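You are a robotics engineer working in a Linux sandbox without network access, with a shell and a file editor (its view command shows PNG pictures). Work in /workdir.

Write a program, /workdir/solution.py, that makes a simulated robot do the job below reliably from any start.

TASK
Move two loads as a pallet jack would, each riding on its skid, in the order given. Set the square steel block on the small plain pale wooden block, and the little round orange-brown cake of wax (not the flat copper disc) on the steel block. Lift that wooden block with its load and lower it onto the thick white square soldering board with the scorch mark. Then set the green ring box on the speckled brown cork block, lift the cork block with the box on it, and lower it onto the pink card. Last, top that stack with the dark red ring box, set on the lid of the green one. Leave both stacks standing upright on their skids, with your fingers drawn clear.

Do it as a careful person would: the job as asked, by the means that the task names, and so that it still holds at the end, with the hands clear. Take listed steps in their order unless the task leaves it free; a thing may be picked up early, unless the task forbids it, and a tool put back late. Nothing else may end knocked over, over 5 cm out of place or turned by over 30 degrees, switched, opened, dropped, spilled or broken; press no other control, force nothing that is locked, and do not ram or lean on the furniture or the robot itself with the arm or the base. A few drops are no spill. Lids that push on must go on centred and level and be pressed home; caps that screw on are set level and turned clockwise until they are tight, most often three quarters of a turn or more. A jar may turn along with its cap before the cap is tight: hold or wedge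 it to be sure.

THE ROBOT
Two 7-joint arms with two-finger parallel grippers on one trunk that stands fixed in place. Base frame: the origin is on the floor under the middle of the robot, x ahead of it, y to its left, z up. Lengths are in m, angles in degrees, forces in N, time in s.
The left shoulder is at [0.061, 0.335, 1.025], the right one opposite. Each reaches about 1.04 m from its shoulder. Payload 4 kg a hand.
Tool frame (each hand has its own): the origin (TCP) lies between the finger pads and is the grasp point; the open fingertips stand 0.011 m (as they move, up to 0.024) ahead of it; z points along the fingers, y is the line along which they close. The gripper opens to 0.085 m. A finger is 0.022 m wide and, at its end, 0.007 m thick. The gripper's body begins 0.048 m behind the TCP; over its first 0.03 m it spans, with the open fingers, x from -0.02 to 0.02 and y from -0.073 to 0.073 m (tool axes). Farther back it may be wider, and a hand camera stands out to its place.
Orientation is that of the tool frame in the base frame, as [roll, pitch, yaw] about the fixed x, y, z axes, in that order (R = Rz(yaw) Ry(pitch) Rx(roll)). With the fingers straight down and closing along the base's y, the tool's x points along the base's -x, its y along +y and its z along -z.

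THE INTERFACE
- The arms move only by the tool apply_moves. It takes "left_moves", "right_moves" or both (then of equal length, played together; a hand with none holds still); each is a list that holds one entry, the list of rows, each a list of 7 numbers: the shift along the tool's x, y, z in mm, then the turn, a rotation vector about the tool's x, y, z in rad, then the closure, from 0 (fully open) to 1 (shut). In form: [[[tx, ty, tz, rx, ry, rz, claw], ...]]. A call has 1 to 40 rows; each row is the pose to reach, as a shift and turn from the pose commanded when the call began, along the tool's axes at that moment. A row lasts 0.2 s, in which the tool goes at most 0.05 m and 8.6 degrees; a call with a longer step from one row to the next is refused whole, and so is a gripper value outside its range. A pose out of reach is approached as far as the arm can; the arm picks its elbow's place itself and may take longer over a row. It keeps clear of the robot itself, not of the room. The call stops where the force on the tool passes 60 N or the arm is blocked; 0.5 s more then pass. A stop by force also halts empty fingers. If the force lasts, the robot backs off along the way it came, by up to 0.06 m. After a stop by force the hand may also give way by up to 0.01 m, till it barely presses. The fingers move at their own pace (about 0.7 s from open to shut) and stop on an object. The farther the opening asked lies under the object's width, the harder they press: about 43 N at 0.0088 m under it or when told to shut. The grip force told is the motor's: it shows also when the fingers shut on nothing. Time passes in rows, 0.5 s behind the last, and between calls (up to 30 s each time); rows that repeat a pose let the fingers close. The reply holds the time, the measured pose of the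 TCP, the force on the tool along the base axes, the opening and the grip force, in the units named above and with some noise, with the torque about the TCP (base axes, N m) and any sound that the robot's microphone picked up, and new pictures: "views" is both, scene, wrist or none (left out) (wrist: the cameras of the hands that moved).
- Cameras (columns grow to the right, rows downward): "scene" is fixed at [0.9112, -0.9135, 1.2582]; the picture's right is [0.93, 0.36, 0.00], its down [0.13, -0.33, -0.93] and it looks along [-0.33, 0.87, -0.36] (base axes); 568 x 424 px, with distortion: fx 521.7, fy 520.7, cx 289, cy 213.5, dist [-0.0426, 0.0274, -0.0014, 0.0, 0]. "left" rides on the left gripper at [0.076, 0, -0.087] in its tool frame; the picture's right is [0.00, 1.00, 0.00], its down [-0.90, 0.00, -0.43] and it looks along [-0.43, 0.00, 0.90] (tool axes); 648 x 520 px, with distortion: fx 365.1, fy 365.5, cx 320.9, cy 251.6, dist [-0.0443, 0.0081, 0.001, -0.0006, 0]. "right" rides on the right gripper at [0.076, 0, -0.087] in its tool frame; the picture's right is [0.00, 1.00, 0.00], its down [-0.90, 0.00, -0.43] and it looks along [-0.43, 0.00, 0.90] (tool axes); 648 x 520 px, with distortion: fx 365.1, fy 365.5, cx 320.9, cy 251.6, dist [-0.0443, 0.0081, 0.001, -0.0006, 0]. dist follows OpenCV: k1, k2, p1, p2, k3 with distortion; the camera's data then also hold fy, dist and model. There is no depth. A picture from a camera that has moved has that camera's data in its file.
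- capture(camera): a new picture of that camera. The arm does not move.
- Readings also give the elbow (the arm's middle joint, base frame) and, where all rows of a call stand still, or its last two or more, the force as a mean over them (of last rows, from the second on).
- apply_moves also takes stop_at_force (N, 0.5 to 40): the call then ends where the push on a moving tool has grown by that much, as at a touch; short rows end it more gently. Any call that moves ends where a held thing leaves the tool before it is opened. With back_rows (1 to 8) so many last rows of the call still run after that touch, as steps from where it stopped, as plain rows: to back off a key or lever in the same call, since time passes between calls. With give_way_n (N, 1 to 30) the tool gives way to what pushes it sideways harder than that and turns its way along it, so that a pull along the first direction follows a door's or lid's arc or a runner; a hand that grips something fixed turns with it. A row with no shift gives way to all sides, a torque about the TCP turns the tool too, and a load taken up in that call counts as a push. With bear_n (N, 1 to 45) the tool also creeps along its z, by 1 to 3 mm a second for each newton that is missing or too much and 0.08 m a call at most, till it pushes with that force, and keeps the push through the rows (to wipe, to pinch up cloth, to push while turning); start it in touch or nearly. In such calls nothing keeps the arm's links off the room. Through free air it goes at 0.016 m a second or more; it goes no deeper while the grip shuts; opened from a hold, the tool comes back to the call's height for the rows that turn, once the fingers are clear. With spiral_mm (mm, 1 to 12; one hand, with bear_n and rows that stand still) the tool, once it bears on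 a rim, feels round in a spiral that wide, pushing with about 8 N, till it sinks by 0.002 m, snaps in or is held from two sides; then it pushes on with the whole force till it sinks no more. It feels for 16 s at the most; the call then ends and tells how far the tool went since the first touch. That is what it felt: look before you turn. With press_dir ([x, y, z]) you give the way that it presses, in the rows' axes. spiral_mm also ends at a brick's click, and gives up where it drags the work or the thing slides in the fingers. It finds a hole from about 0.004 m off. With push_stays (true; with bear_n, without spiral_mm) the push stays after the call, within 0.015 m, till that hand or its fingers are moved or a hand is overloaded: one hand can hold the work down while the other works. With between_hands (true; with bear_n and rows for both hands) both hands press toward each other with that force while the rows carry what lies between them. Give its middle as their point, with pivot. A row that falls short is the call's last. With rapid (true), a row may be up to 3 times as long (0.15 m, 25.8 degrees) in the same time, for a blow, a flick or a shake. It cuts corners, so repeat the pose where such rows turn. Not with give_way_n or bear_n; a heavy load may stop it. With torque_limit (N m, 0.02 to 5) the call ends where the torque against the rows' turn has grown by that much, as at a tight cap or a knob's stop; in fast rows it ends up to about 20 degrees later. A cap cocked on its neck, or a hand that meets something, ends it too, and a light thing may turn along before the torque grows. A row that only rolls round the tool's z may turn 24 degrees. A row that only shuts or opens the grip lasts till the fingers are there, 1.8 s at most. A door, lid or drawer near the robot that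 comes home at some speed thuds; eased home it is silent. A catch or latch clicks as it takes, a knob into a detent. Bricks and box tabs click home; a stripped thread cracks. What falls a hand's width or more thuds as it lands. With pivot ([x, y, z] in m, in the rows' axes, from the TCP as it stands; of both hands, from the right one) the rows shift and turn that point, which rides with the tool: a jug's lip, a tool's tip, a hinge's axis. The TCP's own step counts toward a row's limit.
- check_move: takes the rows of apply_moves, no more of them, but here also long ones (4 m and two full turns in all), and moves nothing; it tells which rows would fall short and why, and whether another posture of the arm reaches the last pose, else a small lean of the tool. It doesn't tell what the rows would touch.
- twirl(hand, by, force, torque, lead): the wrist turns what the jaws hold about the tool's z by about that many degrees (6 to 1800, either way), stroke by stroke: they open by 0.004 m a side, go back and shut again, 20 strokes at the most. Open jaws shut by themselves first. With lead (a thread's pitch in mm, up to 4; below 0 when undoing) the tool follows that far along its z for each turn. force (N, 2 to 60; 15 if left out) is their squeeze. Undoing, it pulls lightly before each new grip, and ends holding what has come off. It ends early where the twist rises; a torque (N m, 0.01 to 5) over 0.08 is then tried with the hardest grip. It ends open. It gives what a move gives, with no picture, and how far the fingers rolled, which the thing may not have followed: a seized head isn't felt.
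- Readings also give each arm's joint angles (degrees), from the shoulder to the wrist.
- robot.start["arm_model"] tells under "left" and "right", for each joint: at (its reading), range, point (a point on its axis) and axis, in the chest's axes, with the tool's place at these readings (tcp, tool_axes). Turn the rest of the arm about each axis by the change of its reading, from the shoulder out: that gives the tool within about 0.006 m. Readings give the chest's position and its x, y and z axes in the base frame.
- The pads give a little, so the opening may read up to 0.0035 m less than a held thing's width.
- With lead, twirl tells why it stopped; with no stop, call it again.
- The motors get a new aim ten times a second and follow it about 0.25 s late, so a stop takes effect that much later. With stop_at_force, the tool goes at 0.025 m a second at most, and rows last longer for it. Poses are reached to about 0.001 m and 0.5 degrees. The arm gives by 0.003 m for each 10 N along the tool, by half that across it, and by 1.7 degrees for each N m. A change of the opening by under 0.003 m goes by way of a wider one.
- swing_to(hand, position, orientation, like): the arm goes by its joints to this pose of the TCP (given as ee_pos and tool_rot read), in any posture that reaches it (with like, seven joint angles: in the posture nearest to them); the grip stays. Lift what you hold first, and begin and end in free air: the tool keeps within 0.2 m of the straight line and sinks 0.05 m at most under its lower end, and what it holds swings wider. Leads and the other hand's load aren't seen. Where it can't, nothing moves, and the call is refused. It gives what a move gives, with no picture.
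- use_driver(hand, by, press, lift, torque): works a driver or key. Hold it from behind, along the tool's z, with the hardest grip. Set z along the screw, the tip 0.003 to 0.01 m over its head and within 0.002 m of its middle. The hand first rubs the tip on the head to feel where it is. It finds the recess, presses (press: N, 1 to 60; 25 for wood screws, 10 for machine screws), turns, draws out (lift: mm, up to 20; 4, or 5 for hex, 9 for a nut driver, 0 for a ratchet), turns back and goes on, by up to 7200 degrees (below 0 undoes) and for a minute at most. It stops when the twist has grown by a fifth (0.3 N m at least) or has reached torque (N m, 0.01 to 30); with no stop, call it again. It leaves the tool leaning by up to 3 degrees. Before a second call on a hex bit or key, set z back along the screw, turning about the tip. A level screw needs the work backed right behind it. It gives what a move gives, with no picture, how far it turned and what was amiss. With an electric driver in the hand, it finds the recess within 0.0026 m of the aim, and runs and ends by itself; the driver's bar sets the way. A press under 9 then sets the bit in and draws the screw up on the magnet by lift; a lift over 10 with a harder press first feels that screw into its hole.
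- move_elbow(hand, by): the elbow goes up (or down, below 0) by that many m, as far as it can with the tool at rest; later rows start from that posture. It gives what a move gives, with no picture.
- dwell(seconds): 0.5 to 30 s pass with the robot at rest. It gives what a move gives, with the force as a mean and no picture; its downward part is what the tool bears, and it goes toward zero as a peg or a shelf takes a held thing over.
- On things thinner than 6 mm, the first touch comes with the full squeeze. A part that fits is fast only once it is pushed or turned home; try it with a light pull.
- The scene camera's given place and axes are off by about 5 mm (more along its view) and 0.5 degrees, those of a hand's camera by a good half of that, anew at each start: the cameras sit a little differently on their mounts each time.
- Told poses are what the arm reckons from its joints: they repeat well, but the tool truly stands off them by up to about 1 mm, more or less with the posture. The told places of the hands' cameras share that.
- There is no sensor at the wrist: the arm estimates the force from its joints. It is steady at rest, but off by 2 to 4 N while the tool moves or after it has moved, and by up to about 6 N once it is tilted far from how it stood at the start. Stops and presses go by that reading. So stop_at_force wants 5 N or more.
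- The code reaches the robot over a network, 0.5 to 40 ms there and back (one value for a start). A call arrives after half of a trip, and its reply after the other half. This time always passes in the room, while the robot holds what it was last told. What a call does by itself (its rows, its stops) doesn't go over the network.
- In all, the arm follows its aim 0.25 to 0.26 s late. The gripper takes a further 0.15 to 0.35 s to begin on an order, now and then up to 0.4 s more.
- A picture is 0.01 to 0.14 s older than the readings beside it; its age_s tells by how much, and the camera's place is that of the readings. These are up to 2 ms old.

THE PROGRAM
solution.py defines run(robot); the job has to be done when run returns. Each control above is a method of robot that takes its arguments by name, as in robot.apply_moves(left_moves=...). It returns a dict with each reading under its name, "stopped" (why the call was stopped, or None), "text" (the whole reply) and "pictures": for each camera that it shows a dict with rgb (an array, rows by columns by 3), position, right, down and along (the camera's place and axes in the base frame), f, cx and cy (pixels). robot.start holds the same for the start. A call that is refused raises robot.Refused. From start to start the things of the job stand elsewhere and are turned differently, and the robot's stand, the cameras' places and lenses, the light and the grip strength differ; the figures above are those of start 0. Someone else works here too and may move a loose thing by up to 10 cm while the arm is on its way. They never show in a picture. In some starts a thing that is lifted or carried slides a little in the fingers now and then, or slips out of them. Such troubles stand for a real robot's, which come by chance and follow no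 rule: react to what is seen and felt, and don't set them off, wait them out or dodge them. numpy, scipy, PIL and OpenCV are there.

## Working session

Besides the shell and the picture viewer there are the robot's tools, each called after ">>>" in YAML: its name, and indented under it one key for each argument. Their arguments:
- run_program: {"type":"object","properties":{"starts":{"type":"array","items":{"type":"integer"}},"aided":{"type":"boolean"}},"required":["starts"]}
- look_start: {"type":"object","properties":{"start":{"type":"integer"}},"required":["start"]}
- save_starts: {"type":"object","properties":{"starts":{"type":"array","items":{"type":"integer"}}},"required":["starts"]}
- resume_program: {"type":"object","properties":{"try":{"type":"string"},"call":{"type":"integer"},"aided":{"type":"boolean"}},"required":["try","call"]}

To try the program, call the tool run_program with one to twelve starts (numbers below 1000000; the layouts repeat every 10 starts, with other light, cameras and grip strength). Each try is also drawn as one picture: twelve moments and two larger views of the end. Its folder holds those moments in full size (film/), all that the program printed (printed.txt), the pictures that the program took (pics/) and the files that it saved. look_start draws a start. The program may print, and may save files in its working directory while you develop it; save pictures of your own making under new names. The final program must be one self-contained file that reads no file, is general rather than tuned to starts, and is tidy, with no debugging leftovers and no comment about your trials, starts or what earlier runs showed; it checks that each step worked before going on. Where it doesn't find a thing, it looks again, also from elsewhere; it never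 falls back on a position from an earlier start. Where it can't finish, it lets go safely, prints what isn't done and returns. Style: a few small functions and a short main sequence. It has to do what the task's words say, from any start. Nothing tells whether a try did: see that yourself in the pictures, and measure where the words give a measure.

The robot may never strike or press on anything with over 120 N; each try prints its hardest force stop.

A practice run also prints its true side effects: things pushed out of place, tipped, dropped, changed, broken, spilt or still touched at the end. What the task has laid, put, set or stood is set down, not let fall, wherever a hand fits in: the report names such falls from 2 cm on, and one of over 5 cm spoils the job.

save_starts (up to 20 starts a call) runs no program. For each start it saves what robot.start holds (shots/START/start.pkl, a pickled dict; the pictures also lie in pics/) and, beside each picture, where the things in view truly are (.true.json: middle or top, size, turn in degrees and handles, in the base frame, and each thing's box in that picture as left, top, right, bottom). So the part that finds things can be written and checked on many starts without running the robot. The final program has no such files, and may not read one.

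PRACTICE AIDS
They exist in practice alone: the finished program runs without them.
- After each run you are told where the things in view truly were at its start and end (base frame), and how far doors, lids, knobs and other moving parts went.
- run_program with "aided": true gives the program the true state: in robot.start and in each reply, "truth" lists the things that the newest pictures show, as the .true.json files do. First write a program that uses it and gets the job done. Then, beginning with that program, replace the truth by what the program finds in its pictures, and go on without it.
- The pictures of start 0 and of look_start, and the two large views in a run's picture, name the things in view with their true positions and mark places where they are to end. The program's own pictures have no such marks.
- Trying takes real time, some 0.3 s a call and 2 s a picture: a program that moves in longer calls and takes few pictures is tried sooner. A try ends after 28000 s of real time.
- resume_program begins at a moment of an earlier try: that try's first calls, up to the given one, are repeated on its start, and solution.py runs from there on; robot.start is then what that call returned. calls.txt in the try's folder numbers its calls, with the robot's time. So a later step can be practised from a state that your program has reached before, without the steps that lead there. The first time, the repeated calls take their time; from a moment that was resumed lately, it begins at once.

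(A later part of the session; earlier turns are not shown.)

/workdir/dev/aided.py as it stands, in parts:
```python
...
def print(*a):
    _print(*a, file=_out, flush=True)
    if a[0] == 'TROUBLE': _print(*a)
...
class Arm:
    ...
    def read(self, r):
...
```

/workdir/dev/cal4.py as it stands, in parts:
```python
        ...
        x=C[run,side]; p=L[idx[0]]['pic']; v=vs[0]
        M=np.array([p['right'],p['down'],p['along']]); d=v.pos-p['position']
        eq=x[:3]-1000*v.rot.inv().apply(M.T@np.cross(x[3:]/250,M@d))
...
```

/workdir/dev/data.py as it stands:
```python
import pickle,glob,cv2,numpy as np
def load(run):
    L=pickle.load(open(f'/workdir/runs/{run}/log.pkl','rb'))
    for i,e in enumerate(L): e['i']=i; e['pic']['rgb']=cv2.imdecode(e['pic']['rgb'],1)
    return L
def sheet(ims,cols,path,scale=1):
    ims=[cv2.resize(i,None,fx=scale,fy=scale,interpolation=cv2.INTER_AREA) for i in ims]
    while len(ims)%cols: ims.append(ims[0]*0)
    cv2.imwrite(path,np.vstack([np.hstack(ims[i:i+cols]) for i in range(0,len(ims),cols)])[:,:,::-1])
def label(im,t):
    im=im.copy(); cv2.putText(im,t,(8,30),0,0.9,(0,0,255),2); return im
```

```bash
cd /workdir/dev; cat > percept.py <<'E'
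import cv2
import numpy as np
from scipy.spatial.transform import Rotation

BENCH = 0.853
SIZE = {"board": (0.17, 0.15, 0.011), "card": (0.127, 0.076, 0.002), "wood": (0.1, 0.07, 0.016),
        "cork": (0.11, 0.062, 0.03), "steel": (0.064, 0.064, 0.019), "wax": (0.02, 0.02, 0.014),
        "green": (0.05, 0.05, 0.036), "red": (0.05, 0.05, 0.036)}
SYMMETRY = {"board": 180, "card": 180, "wood": 180, "cork": 180, "steel": 90, "wax": 0, "green": 90, "red": 90}
# hue, saturation, value, grain
LOOKS = {"board": ((-90, 270), (0, 0.33), (0.5, 1), (0, 1)), "card": ((-65, 3), (0.1, 0.48), (0.45, 1), (0, 1)),
         "wood": ((33, 65), (0.18, 0.56), (0.45, 1), (0, 0.015)), "cork": ((20, 45), (0.25, 0.7), (0.3, 1), (0.014, 1)),
         "steel": ((-90, 270), (0, 0.25), (0, 1), (0, 1)), "wax": ((32, 58), (0.4, 0.8), (0.25, 1), (0, 1)),
         "green": ((105, 200), (0.15, 0.7), (0.05, 0.75), (0, 1)), "red": ((-35, 10), (0.36, 0.72), (0.08, 0.68), (0, 1))}

def tip(width):
    return np.sqrt(0.0575 ** 2 - (width / 2 - 0.0057) ** 2) - 0.033

def hand_parts(width):
    y, z = width / 2, tip(width)
    prisms = [((-0.011, 0.011), [(y, z), (y + 0.01, z), (y + 0.014, z - 0.04), (y, z - 0.04)]),
              ((-0.014, 0.014), [(y, z - 0.04), (y + 0.03, z - 0.042), (0.073, -0.09), (0.02, -0.09)]),
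              ((-0.019, 0.019), [(y - 0.002, z - 0.041), (y + 0.014, z - 0.041), (0.04, -0.09), (0.006, -0.07)]),
              ((-0.015, 0.015), [(0, -0.056), (0.03, -0.056), (0.04, -0.1), (0, -0.1)])]
    return [np.array([(x, s * a, b) for x in xs for a, b in quad]) for xs, quad in prisms for s in (1, -1)]

def outline(name, n=12):
    length, width, _ = SIZE[name]
    if name == "wax":
        a = np.arange(4 * n) * np.pi / (2 * n)
        normal = np.c_[np.cos(a), np.sin(a), 0 * a]
        return normal * length / 2, normal
    normal = np.repeat([[1., 0, 0], [0, 1, 0], [-1, 0, 0], [0, -1, 0]], n, axis=0)
    along = np.tile(np.linspace(-0.9, 0.9, n), 4)[:, None] * np.cross([0, 0, 1], normal)
    return (normal + along) * [length / 2, width / 2, 0], normal

def placed(points, poses):
    poses = np.asarray(poses, float)
    a = np.radians(poses[..., 3:4])
    x, y, z = points.T
    return np.stack([x * np.cos(a) - y * np.sin(a), x * np.sin(a) + y * np.cos(a), z + 0 * a], -1) + poses[..., None, :3]

def solid(name, pose):
    rim = outline(name)[0] * 1.04
    return placed(np.vstack([rim, rim + [0, 0, SIZE[name][2]]]), pose)

class View:
    def __init__(self, pic, pos, rot, width, offset=np.zeros(3)):
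        K = np.array([[pic["f"], 0, pic["cx"]], [0, pic["fy"], pic["cy"]], [0, 0, 1]])
        self.rgb = cv2.undistort(pic["rgb"], K, np.array(pic["dist"], float))
        self.matrix = K @ np.array([pic["right"], pic["down"], pic["along"]])
        self.eye = pic["position"] + rot.apply(offset)
        self.pos, self.rot, self.width = pos, rot, width
        self.hand = [rot.apply(p) + pos for p in hand_parts(width)]
        rgb = self.rgb.astype(np.float32)
        log = cv2.GaussianBlur(np.log(rgb + 40), None, 1.2)
        gx, gy = cv2.Sobel(log, -1, 1, 0, scale=1 / 8), cv2.Sobel(log, -1, 0, 1, scale=1 / 8)
        xx, yy, xy = (gx * gx).sum(2), (gy * gy).sum(2), (gx * gy).sum(2)
        peak = cv2.dilate(xx + yy, np.ones((5, 5))) + 4 * np.median(xx + yy) + FLOOR ** 2
        self.edges = np.dstack([xx - yy, 2 * xy]) / peak[..., None]
        hue, sat, val = cv2.split(cv2.cvtColor(cv2.GaussianBlur(rgb, None, 1.5) / 255, cv2.COLOR_RGB2HSV))
        grain = cv2.blur(np.abs(log[..., 1] - cv2.GaussianBlur(log[..., 1], None, 4)), (9, 9))
        self.looks = np.dstack([(hue + 90) % 360 - 90, sat * val / np.maximum(val, 0.25), val, grain])

    def project(self, points):
        q = (points - self.eye) @ self.matrix.T
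        return q[..., :2] / np.maximum(q[..., 2:], 0.005)

    def clear(self, solids=()):
        mask = np.ones(self.rgb.shape[:2], np.float32)
        for corners in [*self.hand, *solids]:
            cv2.fillConvexPoly(mask, cv2.convexHull(self.project(corners).astype(np.int32)), 0)
        return cv2.erode(mask, np.ones((9, 9)), borderValue=0)

    def like(self, name):
        low, high = np.array(LOOKS[name], float).T
        return cv2.inRange(self.looks, low, high).astype(np.float32) / 255

    def sample(self, image, points):
        uv = self.project(points).astype(np.float32)
        return cv2.remap(image, uv[..., 0], uv[..., 1], cv2.INTER_LINEAR)

    def along_edges(self, points, tangents, edges=None):
        d = self.project(points + 0.001 * tangents) - self.project(points)
        a = 2 * np.arctan2(d[..., 1], d[..., 0])
        e = self.sample(self.edges if edges is None else edges, points)
        return -e[..., 0] * np.cos(a) - e[..., 1] * np.sin(a)
FLOOR=0.008

def climb(score, start, span, rounds=4, n=5):
    best, span = np.array(start, float), np.array(span, float)
    grid = np.stack(np.meshgrid(*[np.linspace(-1, 1, n) if s else [0] for s in span]), -1).reshape(-1, len(span))
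    grid = grid[np.argsort(np.abs(grid).sum(1))]
    for _ in range(rounds):
        tries = best + grid * span
        best, span = tries[score(tries).argmax()], span / 2
    return best

def mount_offset(views):
    ends = np.array([((-7, 0, -1.3), (7, 0, -1.3)), ((-10.6, 0, -6), (-10.6, 0, -30)), ((11, 1.4, -6), (11, 1.4, -34)),
                     ((11, 6.6, -6), (11, 6.6, -34)), ((11, 1, -4.2), (11, 6, -4.2)), ((11, 2, -38.6), (11, 6, -38.6))])
    ends = ends / 1000 + [0, views[0].width / 2, tip(views[0].width)]
    a, b = np.vstack([ends, ends * [1, -1, 1]]).transpose(1, 0, 2)
    points, tangents = np.linspace(a, b, 8).reshape(-1, 3), np.tile(b - a, (8, 1))
    def score(offsets):
        return sum(v.along_edges((points - offsets[:, None]) @ v.rot.as_matrix().T + v.pos, v.rot.apply(tangents)).mean(1) for v in views)
    return climb(score, climb(score, np.zeros(3), [0.009] * 3, 1, 23), [0.001] * 3)

class Fit:
    def __init__(self, name, views, solids=()):
        self.name = name
        self.layers = [(v, v.clear(solids), v.like(name)) for v in views]

    def sides(self, poses):
        rim, normal = outline(self.name)
        foot = placed(rim, poses)
        out = placed(rim + normal, poses) - foot
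        tangent = np.cross([0, 0, 1], out)
        total = weight = 0
        for view, clear, _ in self.layers:
            facing = 0.5 * ((out * (view.eye - foot)).sum(-1) > 0.01)
            for points, w in ((foot + [0, 0, SIZE[self.name][2]], 1 - facing), (foot, facing)):
                w = w * view.sample(clear, points)
                total, weight = total + w * view.along_edges(points, tangent), weight + w
        return total.reshape(len(poses), 4, -1).mean(2), weight.reshape(len(poses), 4, -1).mean(2)

    def edge_score(self, poses):
        total, weight = self.sides(poses)
        return total.sum(1) / (weight.sum(1) + 0.5)

    def colour(self, pose):
        face = placed(np.vstack([outline(self.name)[0] * s for s in (0.3, 0.6, 0.8)]) + [0, 0, SIZE[self.name][2]], pose[None])
        good = sum(v.sample(clear * like, face).sum() for v, clear, like in self.layers)
        return good / (1 + sum(v.sample(clear, face).sum() for v, clear, _ in self.layers))

    def refine(self, pose, reach=0.004, rise=0):
        twist = min(8, 70 * reach / SIZE[self.name][0]) * bool(SYMMETRY[self.name])
        pose = climb(self.edge_score, pose, [reach, reach, 0, twist], 1, 9)
        pose = climb(self.edge_score, pose, [0.002, 0.002, rise, twist / 2], 4, 5)
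        total, weight = (a[0] for a in self.sides(pose[None]))
        side = total / (weight + 0.1)
        seen = weight > 0.2
        quality = (side[seen].mean() + side[seen].min()) / 2 if seen.any() else 0
        return pose, quality, self.colour(pose), seen.sum()

    def search(self, low, high, level, count=6, cell=0.0025):
        x, y = np.meshgrid(np.arange(low[0], high[0], cell), np.arange(low[1], high[1], cell))
        grid = np.dstack([x, y, 0 * x + level + SIZE[self.name][2]])
        maps = np.zeros(x.shape + (4,), np.float32)
        for view, clear, like in self.layers:
            blur = 0.7 * cell * 365 / (view.eye[2] - grid[0, 0, 2])
            soft = cv2.GaussianBlur(view.edges, None, blur) * (1 + blur / 2)
            layers = [view.along_edges(grid, np.array(t), soft) for t in ([1, 0, 0], [1, 1, 0])]
            maps += np.dstack([*layers, view.sample(like, grid), 0 * x + 1]) * view.sample(clear, grid)[..., None]
        maps /= maps[..., 3:] + 0.3
        rim, normal = outline(self.name, 24)
        half = int(np.abs(rim).max() * 1.5 / cell) + 1
        yaws = np.arange(0, SYMMETRY[self.name] or 1, 5)
        scores = []
        for yaw in yaws:
            at = placed(rim, [0, 0, 0, yaw])[:, :2] / cell + half
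            a = 2 * (np.arctan2(normal[:, 1], normal[:, 0]) + np.radians(yaw))
            kernel = np.zeros((2 * half + 1, 2 * half + 1, 3), np.float32)
            cells = np.round(at).astype(int)
            inner = cv2.fillConvexPoly(np.zeros(kernel.shape[:2], np.float32), np.round(0.85 * (at - half) + half).astype(np.int32), 1)
            kernel[..., 2] = 0.6 * inner / inner.sum()
            np.add.at(kernel, (cells[:, 1], cells[:, 0]), np.c_[-np.cos(a), -np.sin(a), 0 * a] / len(a))
            scores.append(sum(cv2.filter2D(maps[..., k], -1, kernel[..., k], borderType=cv2.BORDER_CONSTANT) for k in range(3)))
        best, which = np.max(scores, 0), np.argmax(scores, 0)
        peaks = np.argwhere(best >= cv2.dilate(best, np.ones((9, 9))))
        peaks = sorted(map(tuple, peaks), key=lambda p: -best[p])[:count]
        return [np.array([x[p], y[p], level, yaws[which[p]]]) for p in peaks]
E
cat > ev.py <<'E'
from data import *
from percept import *
import time,sys
np.set_printoptions(suppress=True,precision=2,linewidth=200)
def mkview(e,off=np.zeros(3)): return View(e['pic'],e['pos'],Rotation.from_euler('xyz',e['rpy'],degrees=True),e['width'],off)
def err(n,p,t):
    s=SYMMETRY[n]
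    return np.r_[(p[:3]-t[:3])*1000,((p[3]-t[3]+s/2)%s-s/2) if s else 0]
RUNS=['005_start0']+['006_start%d'%s for s in range(1,10)]
def offsets(L): return {s:mount_offset([mkview(L[i]) for i in idx]) for s,idx in (('left',range(4)),('right',range(4,8)))}
if __name__=='__main__':
  R={n:[] for n in SIZE}; OFF={}
  for run in RUNS:
    L=load(run); t=time.time(); off=OFF[run]=offsets(L)
    vs=[mkview(e,off[e['side']]) for e in L[:8]]
    for n in SIZE:
        f=Fit(n,vs); T=L[7]['all'][n]
        c=[f.refine(p) for p in f.search((0.42,-0.68),(0.98,0.65),BENCH+(0.004 if n=='board' else 0))]
        good=[i for i,r in enumerate(c) if np.linalg.norm(r[0][:2]-T[:2])<0.004]
        bad=[r for r in c if np.linalg.norm(r[0][:2]-T[:2])>=0.004]
        b=max(bad,key=lambda r:r[1]*min(1,r[2]/0.7))
        g=c[good[0]] if good else f.refine(T[:4])
        R[n].append(np.r_[good[0] if good else -1,err(n,g[0],T),g[1:],b[1:],b[0][:2]])
    print(run,round(time.time()-t,1),end='; ',flush=True)
  pickle.dump(OFF,open('off.pkl','wb'))
  for n,r in R.items():
    r=np.array(r);print('\n',n,'rank',r[:,0],'\n err',np.abs(r[:,[1,2,4]]).max(0),'q',r[:,5],'col',r[:,6].min(),'\n false q',r[:,8],'col',r[:,9])
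E
python3 ev.py
```

```text
005_start0 13.2; 006_start1 13.7; 006_start2 13.9; 006_start3 13.7; 006_start4 14.1; 006_start5 15.1; 006_start6 15.2; 006_start7 14.6; 006_start8 14.6; 006_start9 14.2; 
 board rank [0. 0. 0. 0. 0. 0. 0. 0. 0. 0.] 
 err [2.63 3.5  0.33] q [0.7  0.61 0.53 0.48 0.51 0.69 0.59 0.64 0.71 0.54] col 0.9192617535591125 
 false q [0.11 0.27 0.22 0.13 0.14 0.17 0.19 0.21 0.15 0.15] col [0.99 1.   1.   0.99 0.55 0.96 0.91 1.   0.99 0.85]

 card rank [0. 0. 0. 0. 0. 0. 0. 0. 0. 0.] 
 err [2.88 3.63 1.07] q [0.61 0.56 0.74 0.65 0.62 0.71 0.57 0.67 0.69 0.59] col 0.9817619323730469 
 false q [0.27 0.08 0.11 0.13 0.11 0.15 0.1  0.12 0.18 0.1 ] col [0.75 0.66 0.59 0.82 0.6  0.61 0.69 0.61 0.54 0.59]

 wood rank [0. 0. 0. 0. 0. 0. 0. 0. 0. 0.] 
 err [3.12 2.   0.82] q [0.48 0.52 0.62 0.5  0.43 0.6  0.53 0.54 0.53 0.56] col 0.7709944844245911 
 false q [0.09 0.14 0.08 0.09 0.11 0.21 0.12 0.1  0.12 0.09] col [0.94 0.99 0.97 0.71 0.95 0.88 0.99 0.95 0.96 0.97]

 cork rank [0. 0. 0. 0. 0. 0. 0. 0. 0. 0.] 
 err [3.25 2.37 1.68] q [0.4  0.32 0.32 0.37 0.31 0.29 0.26 0.34 0.36 0.32] col 0.971889317035675 
 false q [0.25 0.25 0.12 0.11 0.05 0.14 0.16 0.07 0.14 0.09] col [0.2  0.26 0.31 0.21 0.75 0.92 0.98 0.24 0.82 0.95]

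 steel rank [0. 0. 0. 0. 0. 0. 0. 0. 0. 0.] 
 err [3.5  2.12 0.55] q [0.62 0.54 0.61 0.65 0.54 0.6  0.6  0.6  0.42 0.65] col 0.9967624545097351 
 false q [0.16 0.14 0.2  0.12 0.14 0.15 0.21 0.17 0.14 0.22] col [1.   1.   1.   1.   0.96 1.   1.   1.   1.   1.  ]

 wax rank [0. 0. 0. 0. 0. 0. 0. 0. 0. 0.] 
 err [2.25 2.25 0.  ] q [0.43 0.36 0.45 0.51 0.48 0.48 0.42 0.38 0.31 0.33] col 0.9565147757530212 
 false q [0.11 0.13 0.1  0.12 0.08 0.13 0.09 0.1  0.13 0.12] col [0.93 1.   1.   1.   1.   1.   0.96 1.   1.   0.98]

 green rank [0. 0. 0. 0. 0. 0. 0. 0. 0. 0.] 
 err [2.25 2.   0.75] q [0.47 0.59 0.64 0.59 0.42 0.52 0.6  0.53 0.57 0.52] col 0.9918034672737122 
 false q [0.49 0.5  0.61 0.59 0.46 0.56 0.16 0.6  0.56 0.44] col [0.   0.   0.   0.   0.   0.   0.07 0.   0.   0.  ]

 red rank [0. 0. 0. 0. 0. 0. 0. 0. 0. 0.] 
 err [2.25 3.25 1.  ] q [0.49 0.5  0.61 0.59 0.46 0.56 0.6  0.6  0.56 0.44] col 0.9965397715568542 
 false q [0.47 0.59 0.11 0.09 0.42 0.52 0.02 0.53 0.57 0.52] col [0.   0.   0.06 0.03 0.   0.   0.12 0.   0.   0.  ]
```

```bash
cd /workdir/dev; cat > ev2.py <<'E'
from ev import *
import collections
OFF=pickle.load(open('off.pkl','rb'))
STEPS = dict([("steel", "wood"), ("wax", "steel"), ("wood", "board"), ("green", "cork"), ("cork", "card"), ("red", "green")])
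BASE={b:a for a,b in STEPS.items()}
rng=np.random.default_rng(0)
R=collections.defaultdict(list)
for run in RUNS:
    L=load(run)
    for e in L[8:]:
        stage,*n=e['tag'].split()
        if stage in('survey','after','low'): continue
        n=n[0]; W={k:v[:4] for k,v in e['all'].items()}
        v=mkview(e,OFF[run][e['side']])
        names=[n]+([STEPS[n]] if stage=='check' else [])+([BASE[n]] if stage=='over' else [])
        for m in names:
            T=W[m]
            solids=[solid(k,p) for k,p in W.items() if k!=m and p[2]+SIZE[k][2]>T[2]+SIZE[m][2]+0.003]
            f=Fit(m,[v],solids)
            p,q,c,s=f.refine(T+np.r_[rng.uniform(-.003,.003,2),0,rng.uniform(-2,2)],0.005)
            neg=[]
            for _ in range(4):
                a=rng.uniform(0,6.28); d=rng.uniform(0.02,0.07)
                r=f.refine(T+[d*np.cos(a),d*np.sin(a),0,0],0.005)
                neg.append(r[1]*(r[2]>0.5)*(r[3]>=2))
            ee=err(m,p,T); h=np.radians(e['rpy'][2])
            R[stage,n,m].append([ee[0]*np.cos(h)+ee[1]*np.sin(h),-ee[0]*np.sin(h)+ee[1]*np.cos(h),ee[3],q,c,s,max(neg)])
for k,r in R.items():
    r=np.array(r)
    print('%-22s'%' '.join(k),'err',np.abs(r[:,:3]).max(0).round(1),'bias %.1f'%r[:,0].mean(),'q',np.percentile(r[:,3],[0,50]),'col %.2f'%r[:,4].min(),'sides %d'%r[:,5].min(),'neg %.2f'%r[:,6].max())
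E
python3 ev2.py
```

```text
high steel steel       err [1.  0.9 1. ] bias -0.1 q [0.45 0.57] col 0.99 sides 4 neg 0.14
hover steel steel      err [1.1 1.  0.5] bias -0.2 q [0.49 0.58] col 0.93 sides 3 neg 0.34
around steel steel     err [1.1 0.5 0.7] bias -0.5 q [0.47 0.54] col 0.89 sides 4 neg 0.24
lifted steel steel     err [1.2 1.2 1.1] bias -0.3 q [0.25 0.5 ] col 0.89 sides 4 neg 0.19
over wood wood         err [4.4 3.7 2.4] bias 1.8 q [0.22 0.44] col 0.00 sides 2 neg 0.17
over wood steel        err [1.1 1.4 1.5] bias -0.1 q [0.35 0.51] col 0.96 sides 4 neg 0.24
left steel steel       err [2.  1.8 1. ] bias -0.6 q [0.42 0.54] col 0.94 sides 4 neg 0.21
check steel steel      err [1.1 2.5 0.5] bias -0.1 q [0.37 0.57] col 0.99 sides 4 neg 0.22
check steel wood       err [4.1 1.3 1.1] bias 1.7 q [0.41 0.52] col 0.02 sides 2 neg 0.13
high wax wax           err [1.  1.3 0. ] bias 0.1 q [0.34 0.45] col 0.99 sides 4 neg 0.11
hover wax wax          err [4.4 2.4 0. ] bias 0.3 q [0.2  0.37] col 0.99 sides 4 neg 0.15
around wax wax         err [1.7 1.1 0. ] bias -0.1 q [0.25 0.38] col 0.99 sides 4 neg 0.19
lifted wax wax         err [1.  1.2 0. ] bias 0.0 q [0.23 0.43] col 0.78 sides 2 neg 0.13
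over steel steel       err [4.5 4.9 1.4] bias -0.2 q [0.26 0.51] col 0.48 sides 3 neg 0.41
over steel wax         err [0.8 0.8 0. ] bias -0.2 q [0.23 0.38] col 0.69 sides 2 neg 0.22
left wax wax           err [1.2 1.1 0. ] bias -0.3 q [0.51 0.62] col 0.99 sides 4 neg 0.11
check wax wax          err [1.4 1.4 0. ] bias -0.1 q [0.48 0.58] col 0.92 sides 4 neg 0.14
check wax steel        err [1.1 1.8 0.7] bias -0.0 q [0.48 0.61] col 0.97 sides 4 neg 0.19
high wood wood         err [1.5 6.4 0.8] bias 0.0 q [0.18 0.48] col 0.00 sides 2 neg 0.25
hover wood wood        err [1.2 5.3 2. ] bias -0.2 q [0.33 0.46] col 0.15 sides 2 neg 0.16
around wood wood       err [1.5 2.4 0.9] bias -0.9 q [0.21 0.61] col 0.00 sides 1 neg 0.17
lifted wood wood       err [2.2 3.9 1.5] bias -1.1 q [0.26 0.45] col 0.00 sides 1 neg 0.15
over board board       err [2.4 1.3 0.7] bias -0.6 q [0.43 0.73] col 0.70 sides 3 neg 0.22
over board wood        err [2.3 4.8 5.2] bias 0.0 q [0.35 0.75] col 0.00 sides 1 neg 0.12
left wood wood         err [1.8 2.1 0.7] bias 0.6 q [0.44 0.5 ] col 0.02 sides 2 neg 0.00
check wood wood        err [2.8 4.7 0.9] bias 0.2 q [0.4  0.49] col 0.00 sides 2 neg 0.00
check wood board       err [1.3 1.3 0.5] bias -0.2 q [0.4  0.84] col 0.86 sides 3 neg 0.37
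high green green       err [2.2 1.7 1.2] bias 0.8 q [0.44 0.58] col 0.99 sides 4 neg 0.13
hover green green      err [4.6 2.2 1.2] bias 0.3 q [0.29 0.45] col 0.99 sides 4 neg 0.15
around green green     err [1.6 1.3 1. ] bias 0.7 q [0.23 0.32] col 0.95 sides 4 neg 0.13
lifted green green     err [1.9 3.4 2.4] bias 0.6 q [0.2  0.32] col 0.60 sides 2 neg 0.13
over cork cork         err [4.2 5.4 2.3] bias 2.4 q [0.2  0.33] col 0.93 sides 3 neg 0.20
over cork green        err [1.4 2.2 2.1] bias 0.6 q [0.09 0.32] col 0.80 sides 2 neg 0.12
left green green       err [2.7 1.1 0.5] bias 1.0 q [0.3  0.39] col 0.99 sides 4 neg 0.22
check green green      err [2.8 1.4 1. ] bias 1.2 q [0.36 0.51] col 0.99 sides 4 neg 0.16
check green cork       err [3.  4.2 2.2] bias 1.8 q [0.14 0.28] col 0.92 sides 4 neg 0.18
high cork cork         err [3.6 5.1 2. ] bias 1.6 q [0.16 0.23] col 0.94 sides 4 neg 0.14
hover cork cork        err [3.9 5.2 3. ] bias 1.7 q [0.2  0.26] col 0.95 sides 3 neg 0.09
around cork cork       err [4.1 3.6 2.6] bias 1.1 q [0.11 0.23] col 0.86 sides 3 neg 0.20
lifted cork cork       err [3.9 8.2 1. ] bias -0.3 q [0.06 0.17] col 0.78 sides 3 neg 0.15
over card card         err [8.  6.1 3.7] bias 1.9 q [0.   0.79] col 0.00 sides 0 neg 0.09
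over card cork         err [6.7 6.6 1.9] bias 0.9 q [0.12 0.21] col 0.81 sides 3 neg 0.08
left cork cork         err [6.2 3.  2.9] bias 3.9 q [0.21 0.28] col 0.86 sides 3 neg 0.29
check cork cork        err [8.4 4.2 1.1] bias 3.1 q [0.18 0.27] col 0.93 sides 4 neg 0.14
check cork card        err [5.2 5.5 1.3] bias 1.2 q [0.51 0.64] col 0.00 sides 1 neg 0.00
high red red           err [2.1 1.5 0.9] bias 0.9 q [0.38 0.49] col 0.99 sides 4 neg 0.14
hover red red          err [1.5 2.  0.8] bias 0.5 q [0.37 0.49] col 0.99 sides 4 neg 0.15
around red red         err [3.8 2.5 0.6] bias 1.0 q [0.23 0.3 ] col 0.84 sides 4 neg 0.16
lifted red red         err [2.  3.4 4. ] bias 0.2 q [0.14 0.24] col 0.42 sides 2 neg 0.17
over green green       err [7.8 3.4 8. ] bias 1.3 q [0.  0.5] col 0.00 sides 0 neg 0.00
over green red         err [1.5 4.7 1.1] bias 0.5 q [0.19 0.24] col 0.67 sides 2 neg 0.16
left red red           err [1.7 1.3 1. ] bias 0.9 q [0.24 0.44] col 0.99 sides 4 neg 0.14
check red red          err [1.8 1.1 1.2] bias 1.0 q [0.39 0.51] col 0.99 sides 4 neg 0.06
check red green        err [ 8.8 12.   7.1] bias 3.1 q [0.19 0.47] col 0.00 sides 1 neg 0.00
```

```bash
cd /workdir/dev; cat > ov.py <<'E'
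from ev import *
OFF=pickle.load(open('off.pkl','rb'))
def crop(run,tag,n,size=420):
    L=load(run); e=[e for e in L if e['tag']==tag][-1]; v=mkview(e,OFF[run][e['side']]); T=e['all'][n][:4]
    rim=outline(n)[0]; P=placed(np.vstack([rim,rim+[0,0,SIZE[n][2]]]),T); uv=v.project(P)
    c=(uv.max(0)+uv.min(0))/2; s=size/((uv.max(0)-uv.min(0)).max()*1.3)
    M=np.array([[s,0,size/2-s*c[0]],[0,s,size/2-s*c[1]]]); im=cv2.warpAffine(v.rgb,M,(size,size),flags=cv2.INTER_CUBIC)
    for i,u in enumerate(uv): cv2.circle(im,tuple(np.round((u-c)*s+size/2).astype(int)),1,(0,0,255) if i<48 else (0,255,255),-1)
    return label(im,tag)
if __name__=='__main__':
  sheet([crop('006_start4','over cork','cork'),crop('006_start6','check green','cork'),crop('006_start7','hover cork','cork'),crop('006_start3','hover green','green'),
       crop('006_start4','around red','red'),crop('006_start6','over wood','wood'),crop('006_start2','high wood','wood'),crop('006_start9','hover wood','wood')],4,'a.png')
E
python3 ov.py
```

```text
(no output)
```

View /workdir/dev/a.png

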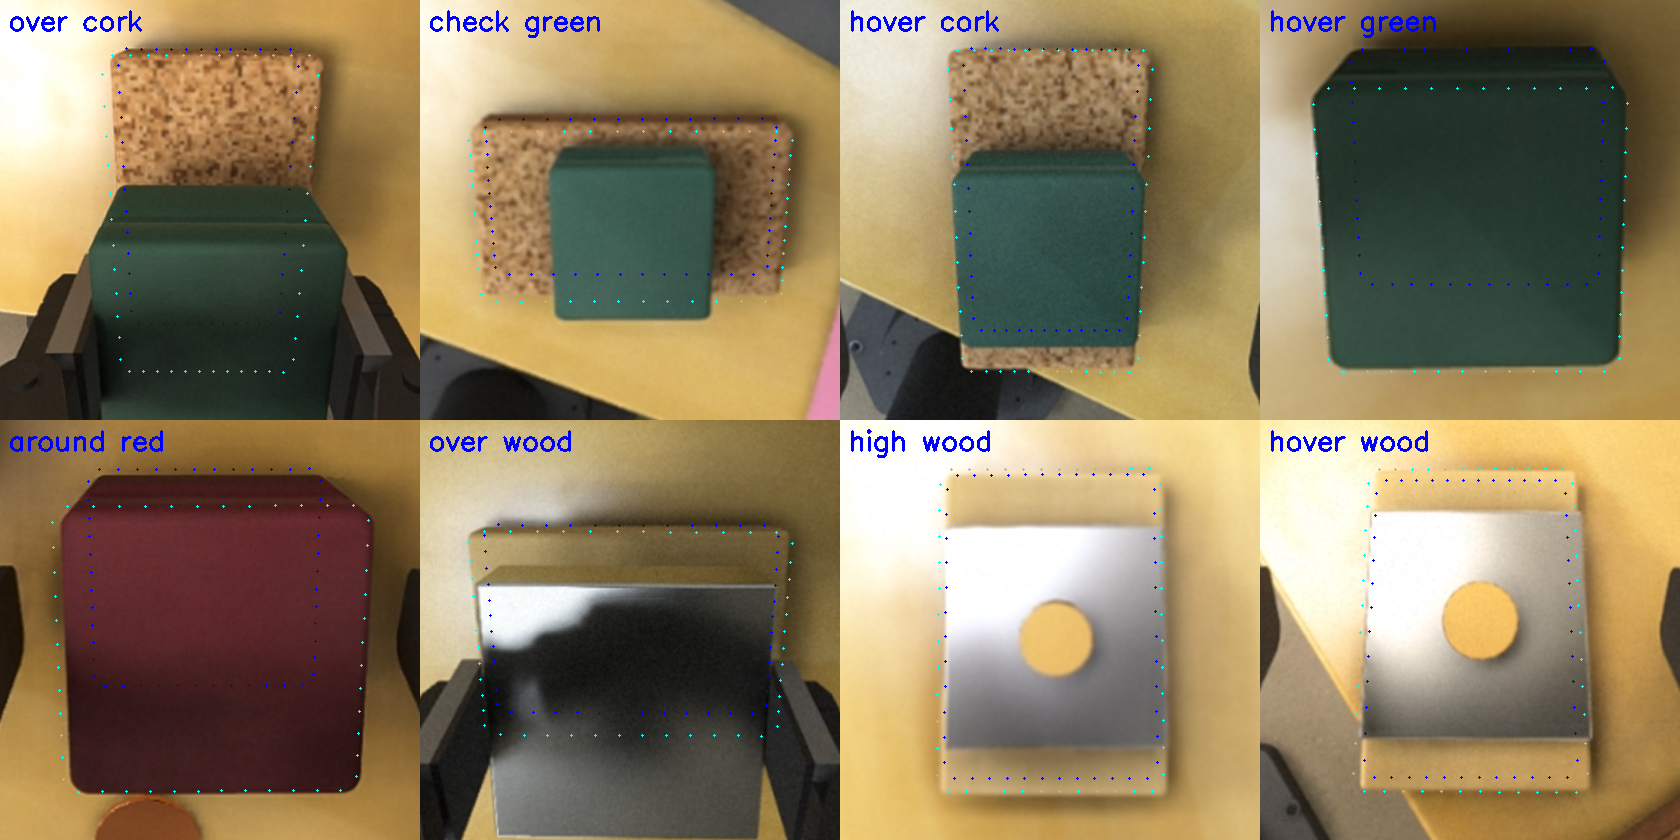

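```bash
cd /workdir/dev; python3 - <<'E'
s=open('percept.py').read()
s=s.replace('''        self.rgb = cv2.undistort(pic["rgb"], K, np.array(pic["dist"], float))
''','''        self.rgb = cv2.undistort(pic["rgb"], K, np.array(pic["dist"], float))
        scale = np.clip((pic["position"][2] - BENCH - 0.02) / RANGE, 0.4, 1)
        self.rgb = cv2.resize(self.rgb, None, fx=scale, fy=scale, interpolation=cv2.INTER_AREA)
        K = np.array([[scale, 0, scale / 2 - 0.5], [0, scale, scale / 2 - 0.5], [0, 0, 1]]) @ K
''')
s=s.replace("FLOOR=0.008","FLOOR=0.008\nRANGE=0.3\nPRIOR=0.003\nROUND={'cork':0.004,'green':0.003,'red':0.003,'wood':0.002}")
s=s.replace("def outline(name, n=12)","def outline(name, n=16)")
s=s.replace("for points, w in ((foot + [0, 0, SIZE[self.name][2]], 1 - facing), (foot, facing)):","r = ROUND.get(self.name, 0)\n            for points, w in ((foot + [0, 0, SIZE[self.name][2] - r], 1 - facing), (foot + [0, 0, r], facing)):")
s=s.replace("rim = outline(name)[0] * 1.04","rim = outline(name)[0]")
s=s.replace("np.ones((9, 9)), borderValue=0","np.ones((7, 7)), borderValue=0")
s=s.replace("(0.3, 0.6, 0.8)","(0.3, 0.55, 0.75, 0.85)")
s=s.replace("return good / (1 + sum(","return (good + 2) / (2 + sum(")
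s=s.replace('''        pose = climb(self.edge_score, pose, [reach, reach, 0, twist], 1, 9)
        pose = climb(self.edge_score, pose, [0.002, 0.002, rise, twist / 2], 4, 5)
''','''        start = pose
        def score(poses):
            return self.edge_score(poses) - PRIOR * (((poses - start) / [0.001, 0.001, 0.005, 1.5]) ** 2).sum(1)
        pose = climb(score, pose, [reach, reach, 0, twist], 1, 9)
        pose = climb(score, pose, [0.002, 0.002, rise, twist / 2], 4, 5)
''')
s=s.replace("side = total / (weight + 0.1)\n        seen = weight > 0.2","side = total / (weight + 0.05)\n        seen = weight > 0.12")
s=s.replace("pose = climb(score, climb","pose = climb(score, climb")
open('percept.py','w').write(s)
E
python3 ev2.py | awk '{print}' | grep -v "^lifted\|^left"
```

```text
high steel steel       err [1.1 0.9 0.7] bias -0.1 q [0.42 0.57] col 1.00 sides 4 neg 0.08
hover steel steel      err [1.1 1.  1. ] bias -0.2 q [0.4  0.53] col 0.93 sides 4 neg 0.26
around steel steel     err [1.7 0.6 0.8] bias -0.4 q [0.47 0.51] col 0.90 sides 4 neg 0.28
over wood wood         err [2.9 1.5 2.2] bias 0.3 q [0.42 0.54] col 0.06 sides 1 neg 0.09
over wood steel        err [1.1 1.3 0.9] bias -0.1 q [0.27 0.49] col 0.98 sides 4 neg 0.25
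check steel steel      err [1.  1.7 0.6] bias -0.2 q [0.41 0.61] col 1.00 sides 4 neg 0.19
check steel wood       err [2.8 4.  0.7] bias 0.1 q [0.25 0.48] col 0.05 sides 4 neg 0.09
high wax wax           err [1.1 1.5 0. ] bias 0.1 q [0.31 0.42] col 0.96 sides 4 neg 0.11
hover wax wax          err [3.4 1.4 0. ] bias -0.5 q [0.14 0.3 ] col 0.99 sides 4 neg 0.16
around wax wax         err [1.7 2.  0. ] bias -0.0 q [0.07 0.24] col 0.98 sides 4 neg 0.14
over steel steel       err [2.2 1.7 1.2] bias -0.5 q [0.35 0.52] col 0.52 sides 3 neg 0.24
over steel wax         err [0.9 0.8 0. ] bias -0.2 q [0.18 0.37] col 0.71 sides 2 neg 0.29
check wax wax          err [1.5 1.3 0. ] bias -0.1 q [0.5  0.58] col 0.87 sides 4 neg 0.13
check wax steel        err [1.  1.7 0.6] bias -0.0 q [0.52 0.64] col 0.97 sides 4 neg 0.20
high wood wood         err [1.4 3.3 0.9] bias -0.4 q [0.19 0.58] col 0.12 sides 4 neg 0.05
hover wood wood        err [1.3 4.8 0.8] bias -0.6 q [0.14 0.49] col 0.14 sides 4 neg 0.10
around wood wood       err [2.4 2.6 1. ] bias -0.5 q [0.19 0.38] col 0.06 sides 1 neg 0.09
over board board       err [2.4 1.1 0.5] bias -0.7 q [0.69 0.82] col 0.83 sides 3 neg 0.26
over board wood        err [1.4 1.1 0.7] bias 0.2 q [0.31 0.6 ] col 0.06 sides 1 neg 0.05
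check wood wood        err [1.6 1.3 0.6] bias -0.2 q [0.51 0.54] col 0.28 sides 4 neg 0.00
check wood board       err [1.4 1.2 0.5] bias -0.2 q [0.45 0.88] col 0.89 sides 3 neg 0.29
high green green       err [1.3 1.7 0.7] bias 0.1 q [0.56 0.68] col 1.00 sides 4 neg 0.07
hover green green      err [4.1 1.7 0.9] bias -0.9 q [0.48 0.58] col 0.97 sides 4 neg 0.17
around green green     err [3.2 1.4 0.8] bias -1.7 q [0.4  0.48] col 0.89 sides 4 neg 0.13
over cork cork         err [3.  0.8 2.2] bias 1.2 q [0.29 0.43] col 0.99 sides 3 neg 0.23
over cork green        err [3.7 1.6 0.7] bias -1.7 q [0.21 0.45] col 0.83 sides 2 neg 0.11
check green green      err [2.1 1.3 0.4] bias 0.3 q [0.56 0.61] col 1.00 sides 4 neg 0.17
check green cork       err [3.8 3.7 1. ] bias 1.5 q [0.11 0.38] col 0.97 sides 4 neg 0.16
high cork cork         err [2.1 4.7 2.1] bias 0.0 q [0.06 0.23] col 0.82 sides 4 neg 0.09
hover cork cork        err [2.4 3.7 2.7] bias 0.2 q [0.17 0.33] col 0.87 sides 3 neg 0.09
around cork cork       err [4.6 2.8 1.9] bias 1.1 q [0.18 0.28] col 0.96 sides 3 neg 0.23
over card card         err [4.9 1.7 1.1] bias 1.0 q [0.   0.73] col 1.00 sides 0 neg 0.04
over card cork         err [3.1 1.9 1.4] bias 1.0 q [0.23 0.44] col 0.77 sides 3 neg 0.18
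check cork cork        err [6.  4.  0.6] bias 1.2 q [0.18 0.25] col 0.79 sides 4 neg 0.14
check cork card        err [1.6 2.6 1.1] bias 0.9 q [0.67 0.77] col 1.00 sides 2 neg -0.00
high red red           err [1.9 1.4 0.4] bias 0.0 q [0.49 0.62] col 1.00 sides 4 neg 0.13
hover red red          err [1.9 2.1 1.4] bias -0.8 q [0.47 0.55] col 0.97 sides 4 neg 0.12
around red red         err [2.7 2.5 0.8] bias -1.7 q [0.37 0.48] col 0.82 sides 4 neg 0.21
over green green       err [4.1 3.3 1.1] bias 0.7 q [0.   0.45] col 1.00 sides 0 neg 0.00
over green red         err [2.7 1.5 1. ] bias -1.7 q [0.3  0.39] col 0.66 sides 2 neg 0.11
check red red          err [1.6 1.5 1.2] bias 0.1 q [0.44 0.55] col 1.00 sides 4 neg -0.00
check red green        err [4.9 7.  6.1] bias 1.6 q [0.38 0.54] col 1.00 sides 1 neg -0.00
```

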